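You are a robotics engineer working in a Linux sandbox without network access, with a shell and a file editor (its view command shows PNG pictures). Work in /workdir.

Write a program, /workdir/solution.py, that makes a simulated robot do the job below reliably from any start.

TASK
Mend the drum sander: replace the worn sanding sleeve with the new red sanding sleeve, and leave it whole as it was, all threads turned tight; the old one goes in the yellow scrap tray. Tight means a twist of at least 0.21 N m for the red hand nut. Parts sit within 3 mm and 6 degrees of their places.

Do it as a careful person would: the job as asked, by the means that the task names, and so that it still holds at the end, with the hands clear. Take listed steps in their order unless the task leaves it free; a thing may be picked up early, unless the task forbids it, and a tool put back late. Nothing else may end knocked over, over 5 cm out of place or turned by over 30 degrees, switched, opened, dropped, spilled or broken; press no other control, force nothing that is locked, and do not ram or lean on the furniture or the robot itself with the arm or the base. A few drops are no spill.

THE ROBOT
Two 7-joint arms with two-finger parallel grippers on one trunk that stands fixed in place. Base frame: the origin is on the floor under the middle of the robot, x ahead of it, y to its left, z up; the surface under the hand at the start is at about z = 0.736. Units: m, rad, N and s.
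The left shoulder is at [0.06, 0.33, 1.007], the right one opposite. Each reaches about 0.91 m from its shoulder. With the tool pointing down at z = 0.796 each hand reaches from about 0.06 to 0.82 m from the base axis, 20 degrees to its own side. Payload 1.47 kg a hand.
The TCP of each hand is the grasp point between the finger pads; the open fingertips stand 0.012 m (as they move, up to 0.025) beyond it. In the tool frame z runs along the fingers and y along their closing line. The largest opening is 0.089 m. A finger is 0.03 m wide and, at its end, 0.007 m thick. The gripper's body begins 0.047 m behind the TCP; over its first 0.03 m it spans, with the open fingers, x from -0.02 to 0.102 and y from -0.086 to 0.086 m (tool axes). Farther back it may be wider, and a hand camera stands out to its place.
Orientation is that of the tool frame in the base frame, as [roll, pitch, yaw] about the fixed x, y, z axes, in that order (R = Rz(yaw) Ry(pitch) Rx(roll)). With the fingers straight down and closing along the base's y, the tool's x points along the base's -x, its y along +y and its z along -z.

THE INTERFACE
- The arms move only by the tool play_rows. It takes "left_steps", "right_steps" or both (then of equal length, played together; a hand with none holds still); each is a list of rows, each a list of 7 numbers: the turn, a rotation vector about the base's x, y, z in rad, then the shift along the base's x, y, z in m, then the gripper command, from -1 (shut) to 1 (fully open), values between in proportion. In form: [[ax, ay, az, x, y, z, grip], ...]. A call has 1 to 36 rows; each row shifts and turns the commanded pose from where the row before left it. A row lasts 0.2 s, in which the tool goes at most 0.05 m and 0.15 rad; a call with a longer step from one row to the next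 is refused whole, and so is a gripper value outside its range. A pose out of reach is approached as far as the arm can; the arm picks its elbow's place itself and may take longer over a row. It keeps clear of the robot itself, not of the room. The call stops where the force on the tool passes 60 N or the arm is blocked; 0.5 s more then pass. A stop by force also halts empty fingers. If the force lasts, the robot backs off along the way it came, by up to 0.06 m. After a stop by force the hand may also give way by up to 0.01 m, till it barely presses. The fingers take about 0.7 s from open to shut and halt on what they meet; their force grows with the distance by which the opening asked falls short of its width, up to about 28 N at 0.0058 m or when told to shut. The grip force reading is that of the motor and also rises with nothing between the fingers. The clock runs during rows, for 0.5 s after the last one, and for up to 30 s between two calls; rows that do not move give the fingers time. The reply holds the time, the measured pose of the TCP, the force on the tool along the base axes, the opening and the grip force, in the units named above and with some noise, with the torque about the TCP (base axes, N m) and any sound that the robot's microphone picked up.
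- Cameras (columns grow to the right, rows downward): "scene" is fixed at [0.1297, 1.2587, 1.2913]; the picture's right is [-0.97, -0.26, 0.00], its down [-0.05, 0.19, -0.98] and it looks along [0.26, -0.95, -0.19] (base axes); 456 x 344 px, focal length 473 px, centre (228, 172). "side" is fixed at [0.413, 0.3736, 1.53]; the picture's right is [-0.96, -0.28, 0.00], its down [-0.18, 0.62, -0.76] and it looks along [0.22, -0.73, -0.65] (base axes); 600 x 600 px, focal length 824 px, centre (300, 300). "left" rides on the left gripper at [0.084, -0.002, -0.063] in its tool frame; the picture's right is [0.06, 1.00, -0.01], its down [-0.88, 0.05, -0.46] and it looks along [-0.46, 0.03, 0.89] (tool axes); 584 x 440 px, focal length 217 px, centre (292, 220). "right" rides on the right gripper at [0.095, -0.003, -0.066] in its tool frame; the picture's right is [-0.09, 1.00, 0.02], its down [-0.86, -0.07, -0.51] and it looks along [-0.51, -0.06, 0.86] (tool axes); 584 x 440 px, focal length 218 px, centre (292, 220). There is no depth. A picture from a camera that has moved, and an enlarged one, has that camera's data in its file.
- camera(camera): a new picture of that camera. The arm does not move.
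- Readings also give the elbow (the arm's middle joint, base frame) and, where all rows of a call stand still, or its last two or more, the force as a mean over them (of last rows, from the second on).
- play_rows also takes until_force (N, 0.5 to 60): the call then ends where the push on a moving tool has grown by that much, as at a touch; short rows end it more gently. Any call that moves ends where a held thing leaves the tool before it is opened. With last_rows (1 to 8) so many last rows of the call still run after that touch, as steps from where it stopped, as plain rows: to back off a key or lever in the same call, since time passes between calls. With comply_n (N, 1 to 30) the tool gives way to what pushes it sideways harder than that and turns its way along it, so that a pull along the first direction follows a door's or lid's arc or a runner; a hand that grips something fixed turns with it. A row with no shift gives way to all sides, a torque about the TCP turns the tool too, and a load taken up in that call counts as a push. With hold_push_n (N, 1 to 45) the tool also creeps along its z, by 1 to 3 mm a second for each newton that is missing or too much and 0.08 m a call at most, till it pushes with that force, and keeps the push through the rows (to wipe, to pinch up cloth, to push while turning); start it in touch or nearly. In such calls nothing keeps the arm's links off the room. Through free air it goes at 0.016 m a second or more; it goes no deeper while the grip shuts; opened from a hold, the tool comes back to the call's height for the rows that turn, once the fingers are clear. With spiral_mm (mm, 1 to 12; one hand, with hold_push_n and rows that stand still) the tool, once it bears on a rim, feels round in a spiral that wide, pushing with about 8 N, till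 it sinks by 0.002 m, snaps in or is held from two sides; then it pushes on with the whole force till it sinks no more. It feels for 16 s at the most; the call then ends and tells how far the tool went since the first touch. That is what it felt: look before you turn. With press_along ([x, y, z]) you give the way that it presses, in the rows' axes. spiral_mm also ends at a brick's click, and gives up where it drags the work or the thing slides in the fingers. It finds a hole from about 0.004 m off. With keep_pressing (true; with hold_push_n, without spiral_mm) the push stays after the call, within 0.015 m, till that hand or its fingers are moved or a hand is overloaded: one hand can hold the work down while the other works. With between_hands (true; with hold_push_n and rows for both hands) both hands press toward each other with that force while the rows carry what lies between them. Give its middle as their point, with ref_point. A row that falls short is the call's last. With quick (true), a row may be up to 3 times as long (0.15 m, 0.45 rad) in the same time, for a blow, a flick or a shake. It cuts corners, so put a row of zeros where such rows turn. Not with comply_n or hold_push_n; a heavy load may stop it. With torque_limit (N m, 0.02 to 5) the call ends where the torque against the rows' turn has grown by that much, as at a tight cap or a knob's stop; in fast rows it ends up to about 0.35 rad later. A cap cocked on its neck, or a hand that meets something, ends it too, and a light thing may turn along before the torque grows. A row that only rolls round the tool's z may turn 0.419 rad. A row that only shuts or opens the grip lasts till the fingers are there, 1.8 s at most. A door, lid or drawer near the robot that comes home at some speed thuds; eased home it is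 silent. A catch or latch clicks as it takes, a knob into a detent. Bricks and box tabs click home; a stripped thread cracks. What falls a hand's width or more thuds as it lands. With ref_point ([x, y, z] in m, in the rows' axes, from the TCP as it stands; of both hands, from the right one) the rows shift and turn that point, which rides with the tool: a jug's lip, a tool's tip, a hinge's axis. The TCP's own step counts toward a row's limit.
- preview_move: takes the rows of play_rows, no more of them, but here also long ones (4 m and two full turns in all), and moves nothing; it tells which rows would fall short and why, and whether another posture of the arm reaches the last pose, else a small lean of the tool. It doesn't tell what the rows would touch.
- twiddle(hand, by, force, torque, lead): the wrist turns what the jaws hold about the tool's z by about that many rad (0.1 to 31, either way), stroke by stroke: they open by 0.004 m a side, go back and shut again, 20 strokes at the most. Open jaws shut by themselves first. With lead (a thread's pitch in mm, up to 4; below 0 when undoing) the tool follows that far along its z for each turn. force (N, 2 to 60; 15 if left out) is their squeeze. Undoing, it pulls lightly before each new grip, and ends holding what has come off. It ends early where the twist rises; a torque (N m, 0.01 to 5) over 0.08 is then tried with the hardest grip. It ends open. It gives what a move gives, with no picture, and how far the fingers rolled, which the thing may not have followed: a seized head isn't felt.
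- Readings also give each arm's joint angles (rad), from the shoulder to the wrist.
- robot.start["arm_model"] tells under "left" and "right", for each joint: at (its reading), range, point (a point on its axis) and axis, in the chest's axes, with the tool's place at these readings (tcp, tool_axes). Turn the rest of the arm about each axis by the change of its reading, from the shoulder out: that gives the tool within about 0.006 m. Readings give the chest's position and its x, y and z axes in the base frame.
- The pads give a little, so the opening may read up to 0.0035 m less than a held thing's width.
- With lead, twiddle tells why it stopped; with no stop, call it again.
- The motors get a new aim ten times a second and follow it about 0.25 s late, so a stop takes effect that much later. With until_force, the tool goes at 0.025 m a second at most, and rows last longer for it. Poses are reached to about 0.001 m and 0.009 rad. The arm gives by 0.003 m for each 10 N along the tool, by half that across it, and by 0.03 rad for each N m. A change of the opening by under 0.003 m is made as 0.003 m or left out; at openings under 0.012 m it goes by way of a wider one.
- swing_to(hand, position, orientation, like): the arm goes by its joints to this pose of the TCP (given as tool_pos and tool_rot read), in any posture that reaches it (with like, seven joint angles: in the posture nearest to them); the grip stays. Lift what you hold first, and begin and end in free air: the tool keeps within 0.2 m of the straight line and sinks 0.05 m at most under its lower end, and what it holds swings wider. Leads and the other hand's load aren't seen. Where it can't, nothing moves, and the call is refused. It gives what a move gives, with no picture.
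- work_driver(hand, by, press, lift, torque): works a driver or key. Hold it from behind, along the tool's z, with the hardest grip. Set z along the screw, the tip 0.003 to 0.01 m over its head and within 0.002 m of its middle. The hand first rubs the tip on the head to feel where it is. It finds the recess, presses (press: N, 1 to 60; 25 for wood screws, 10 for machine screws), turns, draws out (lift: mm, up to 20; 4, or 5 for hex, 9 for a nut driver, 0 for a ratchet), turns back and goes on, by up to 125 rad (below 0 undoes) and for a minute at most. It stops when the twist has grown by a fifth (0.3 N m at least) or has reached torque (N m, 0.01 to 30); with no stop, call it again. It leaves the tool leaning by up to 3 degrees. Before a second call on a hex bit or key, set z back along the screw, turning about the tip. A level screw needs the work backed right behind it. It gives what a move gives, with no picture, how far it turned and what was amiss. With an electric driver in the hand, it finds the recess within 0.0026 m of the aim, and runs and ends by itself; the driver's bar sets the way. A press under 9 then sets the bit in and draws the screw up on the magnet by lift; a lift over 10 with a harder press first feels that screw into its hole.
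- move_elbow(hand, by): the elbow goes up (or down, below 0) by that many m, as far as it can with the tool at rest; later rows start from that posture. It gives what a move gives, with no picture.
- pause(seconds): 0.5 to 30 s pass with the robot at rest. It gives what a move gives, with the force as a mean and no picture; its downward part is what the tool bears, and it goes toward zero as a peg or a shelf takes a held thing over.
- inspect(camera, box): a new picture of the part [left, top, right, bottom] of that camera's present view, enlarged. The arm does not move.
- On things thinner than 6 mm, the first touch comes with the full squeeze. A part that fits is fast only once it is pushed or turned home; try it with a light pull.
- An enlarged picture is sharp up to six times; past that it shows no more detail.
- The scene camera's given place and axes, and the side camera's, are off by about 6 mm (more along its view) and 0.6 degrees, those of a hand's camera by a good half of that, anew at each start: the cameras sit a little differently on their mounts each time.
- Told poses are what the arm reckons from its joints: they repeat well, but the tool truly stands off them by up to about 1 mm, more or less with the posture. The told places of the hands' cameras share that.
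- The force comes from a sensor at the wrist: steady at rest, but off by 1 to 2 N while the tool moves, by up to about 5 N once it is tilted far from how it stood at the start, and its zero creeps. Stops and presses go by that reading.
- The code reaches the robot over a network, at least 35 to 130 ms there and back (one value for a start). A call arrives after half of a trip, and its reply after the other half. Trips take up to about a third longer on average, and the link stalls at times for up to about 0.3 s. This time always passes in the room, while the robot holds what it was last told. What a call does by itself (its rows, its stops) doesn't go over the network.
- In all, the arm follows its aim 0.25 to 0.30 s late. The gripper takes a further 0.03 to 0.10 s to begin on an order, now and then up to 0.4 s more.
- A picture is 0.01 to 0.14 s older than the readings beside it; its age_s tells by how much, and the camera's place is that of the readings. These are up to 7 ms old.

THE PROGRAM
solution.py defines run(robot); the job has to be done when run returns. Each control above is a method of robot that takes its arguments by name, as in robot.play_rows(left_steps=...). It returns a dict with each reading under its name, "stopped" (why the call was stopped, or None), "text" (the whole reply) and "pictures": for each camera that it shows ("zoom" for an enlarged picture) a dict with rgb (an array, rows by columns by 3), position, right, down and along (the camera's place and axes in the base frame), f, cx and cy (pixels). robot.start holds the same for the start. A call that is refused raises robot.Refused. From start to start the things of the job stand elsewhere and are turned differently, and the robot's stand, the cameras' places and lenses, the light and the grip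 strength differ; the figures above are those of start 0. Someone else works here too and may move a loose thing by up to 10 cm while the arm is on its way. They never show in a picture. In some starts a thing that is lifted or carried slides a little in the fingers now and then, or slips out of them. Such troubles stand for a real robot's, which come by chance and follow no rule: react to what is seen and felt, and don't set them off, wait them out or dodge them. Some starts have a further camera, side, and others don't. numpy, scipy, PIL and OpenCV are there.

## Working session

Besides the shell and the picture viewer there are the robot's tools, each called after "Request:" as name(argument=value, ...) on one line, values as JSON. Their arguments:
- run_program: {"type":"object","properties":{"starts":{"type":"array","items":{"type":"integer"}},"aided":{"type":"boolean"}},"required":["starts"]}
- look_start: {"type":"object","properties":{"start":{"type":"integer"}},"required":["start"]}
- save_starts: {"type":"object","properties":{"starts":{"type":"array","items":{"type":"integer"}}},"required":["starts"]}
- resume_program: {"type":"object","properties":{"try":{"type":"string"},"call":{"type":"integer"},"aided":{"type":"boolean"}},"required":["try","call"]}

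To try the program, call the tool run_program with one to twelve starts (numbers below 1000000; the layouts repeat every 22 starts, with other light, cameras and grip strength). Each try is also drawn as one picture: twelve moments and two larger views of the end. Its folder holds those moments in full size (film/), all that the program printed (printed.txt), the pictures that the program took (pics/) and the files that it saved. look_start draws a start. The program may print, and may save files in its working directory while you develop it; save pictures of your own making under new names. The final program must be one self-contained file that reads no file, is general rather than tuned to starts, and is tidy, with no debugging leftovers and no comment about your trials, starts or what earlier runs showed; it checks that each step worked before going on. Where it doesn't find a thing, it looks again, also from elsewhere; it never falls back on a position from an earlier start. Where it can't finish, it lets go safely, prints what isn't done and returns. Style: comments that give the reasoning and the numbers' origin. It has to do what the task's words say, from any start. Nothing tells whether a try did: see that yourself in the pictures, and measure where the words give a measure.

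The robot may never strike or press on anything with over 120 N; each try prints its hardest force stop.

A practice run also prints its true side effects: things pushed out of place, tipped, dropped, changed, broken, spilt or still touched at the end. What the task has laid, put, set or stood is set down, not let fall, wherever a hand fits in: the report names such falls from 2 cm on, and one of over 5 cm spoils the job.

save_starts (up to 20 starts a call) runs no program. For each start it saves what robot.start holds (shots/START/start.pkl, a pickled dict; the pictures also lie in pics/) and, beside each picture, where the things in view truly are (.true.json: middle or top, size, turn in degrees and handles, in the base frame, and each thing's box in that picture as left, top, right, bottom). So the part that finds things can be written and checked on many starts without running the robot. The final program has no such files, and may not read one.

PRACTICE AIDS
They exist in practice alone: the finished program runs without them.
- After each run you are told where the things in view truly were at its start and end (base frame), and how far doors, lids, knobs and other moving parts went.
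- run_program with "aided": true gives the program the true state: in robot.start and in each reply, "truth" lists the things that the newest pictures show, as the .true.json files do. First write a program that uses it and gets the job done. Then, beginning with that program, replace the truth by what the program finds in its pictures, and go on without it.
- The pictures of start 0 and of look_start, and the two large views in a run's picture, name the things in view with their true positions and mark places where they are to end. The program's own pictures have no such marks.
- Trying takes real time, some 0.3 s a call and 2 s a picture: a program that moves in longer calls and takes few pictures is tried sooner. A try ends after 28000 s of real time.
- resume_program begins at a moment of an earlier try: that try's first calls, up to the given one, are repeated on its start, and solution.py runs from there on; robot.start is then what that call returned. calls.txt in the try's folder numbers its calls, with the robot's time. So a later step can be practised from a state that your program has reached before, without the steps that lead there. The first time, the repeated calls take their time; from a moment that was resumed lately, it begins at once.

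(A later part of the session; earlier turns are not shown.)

Request:
run_program(starts=[70,71,72,73,76,77,78,79,81,82], aided=true)

```text
start 70: the program ran to its end; ended at 965 s after 587 calls; force stops 0; side effects: none; picture: runs/018_start70/film.png
truly, at the start (base frame, m): steel flange middle [0.672, -0.08, 0.763], turned -90.0 degrees; steel flange middle [0.672, -0.08, 0.83], turned -90.0 degrees; brass spacer middle [0.672, -0.08, 0.844], turned -90.0 degrees; small brush wheel middle [0.672, -0.08, 0.87], turned -90.0 degrees; thick washer middle [0.672, -0.08, 0.889], turned -90.0 degrees; red sanding sleeve middle [0.661, -0.224, 0.767], turned 33.0 degrees; red hand nut middle [0.672, -0.08, 0.906], turned -101.0 degrees; worn sanding sleeve middle [0.672, -0.08, 0.796], turned -90.0 degrees; yellow scrap tray top [0.659, -0.359, 0.742], turned -96.0 degrees; glue bottle middle [0.472, -0.318, 0.826], turned -127.0 degrees; small spray bottle middle [0.604, 0.146, 0.85], turned 96.0 degrees
truly, at the end (base frame, m): steel flange middle [0.672, -0.08, 0.764], turned -89.0 degrees; steel flange middle [0.672, -0.08, 0.83], turned -90.0 degrees; brass spacer middle [0.319, -0.103, 0.751], turned -64.0 degrees; small brush wheel middle [0.449, 0.051, 0.755], turned -65.0 degrees; thick washer middle [0.531, -0.129, 0.741], turned -43.0 degrees; red sanding sleeve middle [0.672, -0.079, 0.796], turned 83.0 degrees; red hand nut middle [0.53, -0.029, 0.749], turned 33.0 degrees; worn sanding sleeve middle [0.658, -0.359, 0.771], turned -174.0 degrees; yellow scrap tray top [0.659, -0.359, 0.742], turned -96.0 degrees; glue bottle middle [0.472, -0.318, 0.826], turned -127.0 degrees; small spray bottle middle [0.604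, 0.146, 0.85], turned 96.0 degrees
HARNESS drops it 22 mm off the axis
new sleeve: it slipped out of the fingers; trying again
HARNESS drops it 14 mm off the axis
spacer: it slipped out of the fingers; trying again
Stopped: the spacer is nowhere to be seen.
Not done: put on the spacer, put on the brush wheel, put on the washer, screw on the hand nut.

start 71: the program ran to its end; ended at 1223 s after 575 calls; force stops 0; side effects: none; picture: runs/018_start71/film.png
truly, at the start (base frame, m): steel flange middle [0.675, -0.066, 0.759], turned -90.0 degrees; steel flange middle [0.675, -0.066, 0.826], turned -90.0 degrees; brass spacer middle [0.675, -0.066, 0.84], turned -90.0 degrees; small brush wheel middle [0.675, -0.066, 0.866], turned -90.0 degrees; thick washer middle [0.675, -0.066, 0.886], turned -90.0 degrees; red sanding sleeve middle [0.517, -0.151, 0.763], turned -13.0 degrees; red hand nut middle [0.675, -0.066, 0.903], turned -28.0 degrees; worn sanding sleeve middle [0.675, -0.066, 0.792], turned -90.0 degrees; yellow scrap tray top [0.645, -0.243, 0.738], turned -90.0 degrees; small spray bottle middle [0.569, 0.19, 0.846], turned 92.0 degrees
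truly, at the end (base frame, m): steel flange middle [0.675, -0.065, 0.759], turned -89.0 degrees; rubber drum middle [0.675, -0.065, 0.793], turned -89.0 degrees; steel flange middle [0.58, -0.428, 0.738], turned -123.0 degrees; brass spacer middle [0.671, -0.379, 0.744], turned -117.0 degrees; small brush wheel middle [0.43, 0.062, 0.751], turned -66.0 degrees; thick washer middle [0.45, -0.048, 0.736], turned -77.0 degrees; red sanding sleeve middle [0.59, -0.146, 0.76], turned -64.0 degrees; red hand nut middle [0.53, 0.002, 0.745], turned -25.0 degrees; worn sanding sleeve middle [0.647, -0.251, 0.767], turned -102.0 degrees; yellow scrap tray top [0.647, -0.249, 0.738], turned -88.0 degrees; yellow scrap tray middle [0.647, -0.249, 0.749], turned -88.0 degrees; small spray bottle middle [0.569, 0.19, 0.846], turned 92.0 degrees
HARNESS drops it 73 mm off the axis
new sleeve: it slipped out of the fingers; trying again
new sleeve: the fingers met something on the way down; trying again
new sleeve: the fingers met something on the way down; trying again
Stopped: the new sleeve could not be moved.
Not done: put on the new sleeve, put on the flange, put on the spacer, put on the brush wheel, put on the washer, screw on the hand nut.

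start 72: the program ran to its end; ended at 1374 s after 754 calls; force stops 0; side effects: none; picture: runs/018_start72/film.png
truly, at the start (base frame, m): steel flange middle [0.646, -0.023, 0.771], turned -90.0 degrees; steel flange middle [0.646, -0.023, 0.838], turned -90.0 degrees; small brush wheel middle [0.646, -0.023, 0.878], turned -90.0 degrees; thick washer middle [0.646, -0.023, 0.897], turned -90.0 degrees; red sanding sleeve middle [0.678, 0.069, 0.775], turned -142.0 degrees; red hand nut middle [0.646, -0.023, 0.914], turned 173.0 degrees; worn sanding sleeve middle [0.646, -0.023, 0.804], turned -90.0 degrees; yellow scrap tray top [0.621, -0.307, 0.75], turned -96.0 degrees
truly, at the end (base frame, m): steel flange middle [0.646, -0.023, 0.771], turned -90.0 degrees; steel flange middle [0.645, -0.023, 0.838], turned -36.0 degrees; small brush wheel middle [0.646, -0.023, 0.878], turned -86.0 degrees; thick washer middle [0.646, -0.023, 0.897], turned -173.0 degrees; red sanding sleeve middle [0.647, -0.023, 0.804], turned -74.0 degrees; red hand nut middle [0.646, -0.023, 0.911], turned 8.0 degrees; worn sanding sleeve middle [0.622, -0.307, 0.779], turned -118.0 degrees; yellow scrap tray top [0.621, -0.307, 0.75], turned -96.0 degrees
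hand nut: it slipped out of the fingers; trying again
hand nut: it does not stand upright where it was put; trying again
HARNESS drops it 8 mm off the axis
flange: it slipped out of the fingers; trying again
spacer: it slipped out of the fingers; trying again
HARNESS drops it 64 mm off the axis
spacer: it slipped out of the fingers; trying again
spacer: it does not stand upright where it was put; trying again
HARNESS drops it 13 mm off the axis
washer: it slipped out of the fingers; trying again
The new sleeve is on, the nut is tight and the old sleeve is in the tray.

start 73: the program ran to its end; ended at 3762 s after 1478 calls; force stops 0; side effects: none; picture: runs/018_start73/film.png
truly, at the start (base frame, m): steel flange middle [0.664, -0.08, 0.758], turned -89.0 degrees; steel flange middle [0.664, -0.08, 0.823], turned -89.0 degrees; small brush wheel middle [0.664, -0.08, 0.862], turned -89.0 degrees; thick washer middle [0.664, -0.08, 0.881], turned -89.0 degrees; red sanding sleeve middle [0.705, -0.258, 0.761], turned 22.0 degrees; red hand nut middle [0.664, -0.08, 0.897], turned 72.0 degrees; worn sanding sleeve middle [0.664, -0.08, 0.79], turned -89.0 degrees; yellow scrap tray top [0.517, -0.164, 0.737], turned 113.0 degrees; glue bottle middle [0.592, 0.111, 0.821], turned 96.0 degrees; water bottle middle [0.476, -0.417, 0.796], turned 58.0 degrees; yellow scrap tray middle [0.517, -0.164, 0.747], turned 113.0 degrees
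truly, at the end (base frame, m): steel flange middle [0.665, -0.08, 0.758], turned -88.0 degrees; steel flange middle [0.664, -0.08, 0.823], turned -98.0 degrees; small brush wheel middle [0.665, -0.08, 0.862], turned -85.0 degrees; thick washer middle [0.665, -0.08, 0.881], turned -84.0 degrees; red sanding sleeve middle [0.665, -0.08, 0.79], turned 36.0 degrees; red hand nut middle [0.548, 0.08, 0.752], turned -131.0 degrees; worn sanding sleeve middle [0.515, -0.167, 0.765], turned -90.0 degrees; yellow scrap tray top [0.518, -0.166, 0.737], turned 113.0 degrees; yellow scrap tray middle [0.518, -0.166, 0.747], turned 113.0 degrees; glue bottle middle [0.592, 0.111, 0.821], turned 96.0 degrees; water bottle middle [0.476, -0.417, 0.796], turned 58.0 degrees
HARNESS drops it 9 mm off the axis
flange: it slipped out of the fingers; trying again
spacer: it is not where it was; trying again
HARNESS drops it 103 mm off the axis
spacer: it slipped out of the fingers; trying again
HARNESS drops it 26 mm off the axis
hand nut: it slipped out of the fingers; trying again
hand nut: there is no free way for the hand; trying again
hand nut: there is no free way for the hand; trying again
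Stopped: the hand nut could not be moved.
Not done: screw on the hand nut.

start 76: the program ran to its end; ended at 1492 s after 806 calls; force stops 0; side effects: none; picture: runs/018_start76/film.png
truly, at the start (base frame, m): steel flange middle [0.682, -0.101, 0.764], turned -96.0 degrees; steel flange middle [0.682, -0.101, 0.827], turned -96.0 degrees; brass spacer middle [0.682, -0.101, 0.84], turned -96.0 degrees; small brush wheel middle [0.682, -0.101, 0.865], turned -96.0 degrees; thick washer middle [0.682, -0.101, 0.884], turned -96.0 degrees; red sanding sleeve middle [0.742, -0.201, 0.768], turned -64.0 degrees; red hand nut middle [0.682, -0.101, 0.897], turned -96.0 degrees; worn sanding sleeve middle [0.682, -0.101, 0.795], turned -96.0 degrees; yellow scrap tray top [0.575, -0.228, 0.744], turned 17.0 degrees; yellow scrap tray middle [0.575, -0.228, 0.754], turned 17.0 degrees
truly, at the end (base frame, m): steel flange middle [0.682, -0.101, 0.764], turned -70.0 degrees; steel flange middle [0.682, -0.101, 0.827], turned -89.0 degrees; brass spacer middle [0.682, -0.101, 0.84], turned -80.0 degrees; small brush wheel middle [0.615, -0.031, 0.761], turned 165.0 degrees; thick washer middle [0.472, -0.079, 0.743], turned -84.0 degrees; red sanding sleeve middle [0.682, -0.101, 0.795], turned 46.0 degrees; red hand nut middle [0.544, -0.03, 0.75], turned 161.0 degrees; worn sanding sleeve middle [0.575, -0.228, 0.771], turned -104.0 degrees; yellow scrap tray top [0.577, -0.228, 0.744], turned 16.0 degrees; yellow scrap tray middle [0.577, -0.228, 0.754], turned 16.0 degrees
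HARNESS drops it 60 mm off the axis
new sleeve: it slipped out of the fingers; trying again
new sleeve: it does not stand upright where it was put; trying again
HARNESS drops it 12 mm off the axis
brush wheel: it slipped out of the fingers; trying again
brush wheel: there is no free way for the hand; trying again
brush wheel: there is no free way for the hand; trying again
Stopped: the brush wheel could not be moved.
Not done: put on the brush wheel, put on the washer, screw on the hand nut.

start 77: the program ran to its end; ended at 1463 s after 838 calls; force stops 0; side effects: none; picture: runs/018_start77/film.png
truly, at the start (base frame, m): steel flange middle [0.686, -0.129, 0.772], turned -99.0 degrees; steel flange middle [0.686, -0.129, 0.835], turned -99.0 degrees; brass spacer middle [0.686, -0.129, 0.848], turned -99.0 degrees; small brush wheel middle [0.686, -0.129, 0.874], turned -99.0 degrees; thick washer middle [0.686, -0.129, 0.892], turned -99.0 degrees; red sanding sleeve middle [0.755, -0.249, 0.775], turned 172.0 degrees; red hand nut middle [0.686, -0.129, 0.905], turned -99.0 degrees; worn sanding sleeve middle [0.686, -0.129, 0.803], turned -99.0 degrees; yellow scrap tray top [0.483, -0.219, 0.752], turned 53.0 degrees; water bottle middle [0.604, 0.007, 0.811], turned -21.0 degrees; wood stain tin middle [0.503, -0.485, 0.807], turned 23.0 degrees
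truly, at the end (base frame, m): steel flange middle [0.687, -0.13, 0.772], turned -98.0 degrees; steel flange middle [0.687, -0.13, 0.835], turned 38.0 degrees; brass spacer middle [0.527, -0.148, 0.761], turned 72.0 degrees; small brush wheel middle [0.481, 0.0, 0.764], turned -63.0 degrees; thick washer middle [0.582, -0.34, 0.75], turned -117.0 degrees; red sanding sleeve middle [0.687, -0.13, 0.803], turned -61.0 degrees; red hand nut middle [0.662, -0.296, 0.758], turned -12.0 degrees; worn sanding sleeve middle [0.479, -0.227, 0.779], turned -101.0 degrees; yellow scrap tray top [0.478, -0.227, 0.752], turned 54.0 degrees; water bottle middle [0.604, 0.007, 0.811], turned -21.0 degrees; short silver stud middle [0.699, 0.317, 0.763], turned -99.0 degrees
HARNESS drops it 83 mm off the axis
new sleeve: it slipped out of the fingers; trying again
new sleeve: it does not stand upright where it was put; trying again
HARNESS drops it 111 mm off the axis
flange: it slipped out of the fingers; trying again
HARNESS drops it 11 mm off the axis
spacer: it slipped out of the fingers; trying again
spacer: the fingers met something on the way down; trying again
spacer: the fingers met something on the way down; trying again
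Stopped: the spacer could not be moved.
Not done: put on the spacer, put on the brush wheel, put on the washer, screw on the hand nut.

start 78: the program ran to its end; ended at 1068 s after 617 calls; force stops 0; side effects: sp spacer on the floor; picture: runs/018_start78/film.png
truly, at the start (base frame, m): steel flange middle [0.667, -0.118, 0.767], turned -93.0 degrees; steel flange middle [0.667, -0.118, 0.834], turned -93.0 degrees; small brush wheel middle [0.667, -0.118, 0.875], turned -93.0 degrees; thick washer middle [0.667, -0.118, 0.895], turned -93.0 degrees; red sanding sleeve middle [0.617, -0.211, 0.77], turned -114.0 degrees; red hand nut middle [0.667, -0.118, 0.909], turned -93.0 degrees; worn sanding sleeve middle [0.667, -0.118, 0.8], turned -93.0 degrees; yellow scrap tray top [0.655, -0.413, 0.745], turned -98.0 degrees; water bottle middle [0.674, 0.105, 0.804], turned -136.0 degrees
truly, at the end (base frame, m): steel flange middle [0.668, -0.118, 0.767], turned -93.0 degrees; steel flange middle [0.668, -0.118, 0.834], turned 153.0 degrees; small brush wheel middle [0.521, 0.082, 0.758], turned -69.0 degrees; thick washer middle [0.491, -0.118, 0.743], turned -71.0 degrees; red sanding sleeve middle [0.668, -0.119, 0.8], turned -106.0 degrees; red hand nut middle [0.531, -0.029, 0.752], turned 153.0 degrees; worn sanding sleeve middle [0.656, -0.412, 0.774], turned -120.0 degrees; yellow scrap tray top [0.655, -0.413, 0.745], turned -98.0 degrees; water bottle middle [0.674, 0.105, 0.804], turned -136.0 degrees
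HARNESS drops it 51 mm off the axis
flange: it slipped out of the fingers; trying again
spacer: the fingers did not get it; trying again
HARNESS drops it 9 mm off the axis
spacer: it slipped out of the fingers; trying again
Stopped: the spacer is nowhere to be seen.
Not done: put on the spacer, put on the brush wheel, put on the washer, screw on the hand nut.

start 79: the program ran to its end; ended at 995 s after 601 calls; force stops 0; side effects: none; picture: runs/018_start79/film.png
truly, at the start (base frame, m): steel flange middle [0.676, -0.189, 0.757], turned -88.0 degrees; steel flange middle [0.676, -0.189, 0.824], turned -88.0 degrees; small brush wheel middle [0.676, -0.189, 0.864], turned -88.0 degrees; thick washer middle [0.676, -0.189, 0.883], turned -88.0 degrees; red sanding sleeve middle [0.577, -0.22, 0.76], turned 13.0 degrees; red hand nut middle [0.676, -0.189, 0.897], turned 16.0 degrees; worn sanding sleeve middle [0.676, -0.189, 0.79], turned -88.0 degrees; yellow scrap tray top [0.666, -0.472, 0.735], turned -88.0 degrees; small spray bottle middle [0.444, -0.4, 0.844], turned 118.0 degrees; yellow scrap tray middle [0.666, -0.472, 0.746], turned -88.0 degrees
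truly, at the end (base frame, m): steel flange middle [0.676, -0.189, 0.757], turned -88.0 degrees; steel flange middle [0.676, -0.189, 0.824], turned -89.0 degrees; brass spacer middle [0.54, 0.46, 0.745], turned 80.0 degrees; small brush wheel middle [0.41, 0.001, 0.748], turned -43.0 degrees; thick washer middle [0.632, -0.331, 0.734], turned -130.0 degrees; red sanding sleeve middle [0.676, -0.189, 0.79], turned 18.0 degrees; red hand nut middle [0.491, -0.109, 0.742], turned -107.0 degrees; worn sanding sleeve middle [0.665, -0.472, 0.764], turned 141.0 degrees; yellow scrap tray top [0.666, -0.472, 0.735], turned -88.0 degrees; wood stain tin middle [0.603, 0.038, 0.79], turned 32.0 degrees; small spray bottle middle [0.444, -0.4, 0.844], turned 118.0 degrees
HARNESS drops it 112 mm off the axis
new sleeve: it slipped out of the fingers; trying again
HARNESS drops it 8 mm off the axis
spacer: it slipped out of the fingers; trying again
Stopped: the spacer is nowhere to be seen.
Not done: put on the spacer, put on the brush wheel, put on the washer, screw on the hand nut.

start 81: the program ran to its end; ended at 1830 s after 925 calls; force stops 0; side effects: none; picture: runs/018_start81/film.png
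truly, at the start (base frame, m): steel flange middle [0.663, -0.1, 0.764], turned -96.0 degrees; steel flange middle [0.663, -0.1, 0.829], turned -96.0 degrees; brass spacer middle [0.663, -0.1, 0.843], turned -96.0 degrees; small brush wheel middle [0.663, -0.1, 0.868], turned -96.0 degrees; thick washer middle [0.663, -0.1, 0.887], turned -96.0 degrees; red sanding sleeve middle [0.5, -0.224, 0.768], turned 75.0 degrees; red hand nut middle [0.663, -0.1, 0.901], turned -96.0 degrees; worn sanding sleeve middle [0.663, -0.1, 0.796], turned -96.0 degrees; yellow scrap tray top [0.642, -0.351, 0.743], turned -79.0 degrees; glue bottle middle [0.412, -0.425, 0.827], turned -23.0 degrees
truly, at the end (base frame, m): steel flange middle [0.663, -0.1, 0.764], turned -95.0 degrees; steel flange middle [0.663, -0.1, 0.829], turned -94.0 degrees; brass spacer middle [0.663, -0.1, 0.843], turned -111.0 degrees; small brush wheel middle [0.663, -0.1, 0.868], turned 0.0 degrees; thick washer middle [0.663, -0.1, 0.887], turned -116.0 degrees; red sanding sleeve middle [0.663, -0.1, 0.796], turned 81.0 degrees; red hand nut middle [0.663, -0.1, 0.901], turned 97.0 degrees; worn sanding sleeve middle [0.643, -0.352, 0.772], turned -135.0 degrees; yellow scrap tray top [0.642, -0.351, 0.743], turned -79.0 degrees
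HARNESS drops it 25 mm off the axis
brush wheel: it slipped out of the fingers; trying again
HARNESS drops it 124 mm off the axis
washer: it slipped out of the fingers; trying again
HARNESS drops it 12 mm off the axis
hand nut: it slipped out of the fingers; trying again
hand nut: it does not stand upright where it was put; trying again
hand nut: it slipped out of the fingers; trying again
hand nut: it does not stand upright where it was put; trying again
The new sleeve is on, the nut is tight and the old sleeve is in the tray.

start 82: the program ran to its end; ended at 1234 s after 714 calls; force stops 0; side effects: none; picture: runs/018_start82/film.png
truly, at the start (base frame, m): steel flange middle [0.657, -0.172, 0.762], turned -93.0 degrees; steel flange middle [0.657, -0.172, 0.828], turned -93.0 degrees; small brush wheel middle [0.657, -0.172, 0.869], turned -93.0 degrees; thick washer middle [0.657, -0.172, 0.888], turned -93.0 degrees; red sanding sleeve middle [0.582, -0.078, 0.765], turned -33.0 degrees; red hand nut middle [0.657, -0.172, 0.902], turned -93.0 degrees; worn sanding sleeve middle [0.657, -0.172, 0.795], turned -93.0 degrees; yellow scrap tray top [0.658, -0.425, 0.74], turned -90.0 degrees; water bottle middle [0.431, -0.351, 0.799], turned 119.0 degrees
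truly, at the end (base frame, m): steel flange middle [0.657, -0.171, 0.762], turned -92.0 degrees; steel flange middle [0.658, -0.172, 0.828], turned -92.0 degrees; small brush wheel middle [0.657, -0.172, 0.869], turned -106.0 degrees; thick washer middle [0.658, -0.172, 0.888], turned -93.0 degrees; red sanding sleeve middle [0.657, -0.172, 0.795], turned -167.0 degrees; red hand nut middle [0.657, -0.172, 0.902], turned -152.0 degrees; worn sanding sleeve middle [0.658, -0.424, 0.769], turned -101.0 degrees; yellow scrap tray top [0.658, -0.425, 0.74], turned -90.0 degrees; water bottle middle [0.431, -0.351, 0.799], turned 119.0 degrees; leaflet middle [0.86, -0.152, 0.862], turned -95.0 degrees
HARNESS drops it 25 mm off the axis
new sleeve: it slipped out of the fingers; trying again
HARNESS drops it 25 mm off the axis
spacer: it slipped out of the fingers; trying again
HARNESS drops it 88 mm off the axis
brush wheel: it slipped out of the fingers; trying again
The new sleeve is on, the nut is tight and the old sleeve is in the tray.
```

```bash
cd /workdir && ./build.sh final && wc -l solution.py src/*.py && cat build.sh
```

```text
2061 solution.py
  2061 solution.py
   153 src/a_head.py
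   184 src/b_parts.py
   340 src/c_vision.py
    96 src/d_bench.py
   222 src/e_arm.py
   158 src/f_plan.py
   116 src/g_place.py
   208 src/h_scout.py
   312 src/i_hands.py
   272 src/j_job.py
  4122 total
#!/bin/bash
cd /workdir; if [ "$1" = final ]; then cat src/*.py > solution.py; else cat src/*.py dev_tail.py $1 > solution.py; fi; python3 -c "import solution" && wc -l solution.py
```

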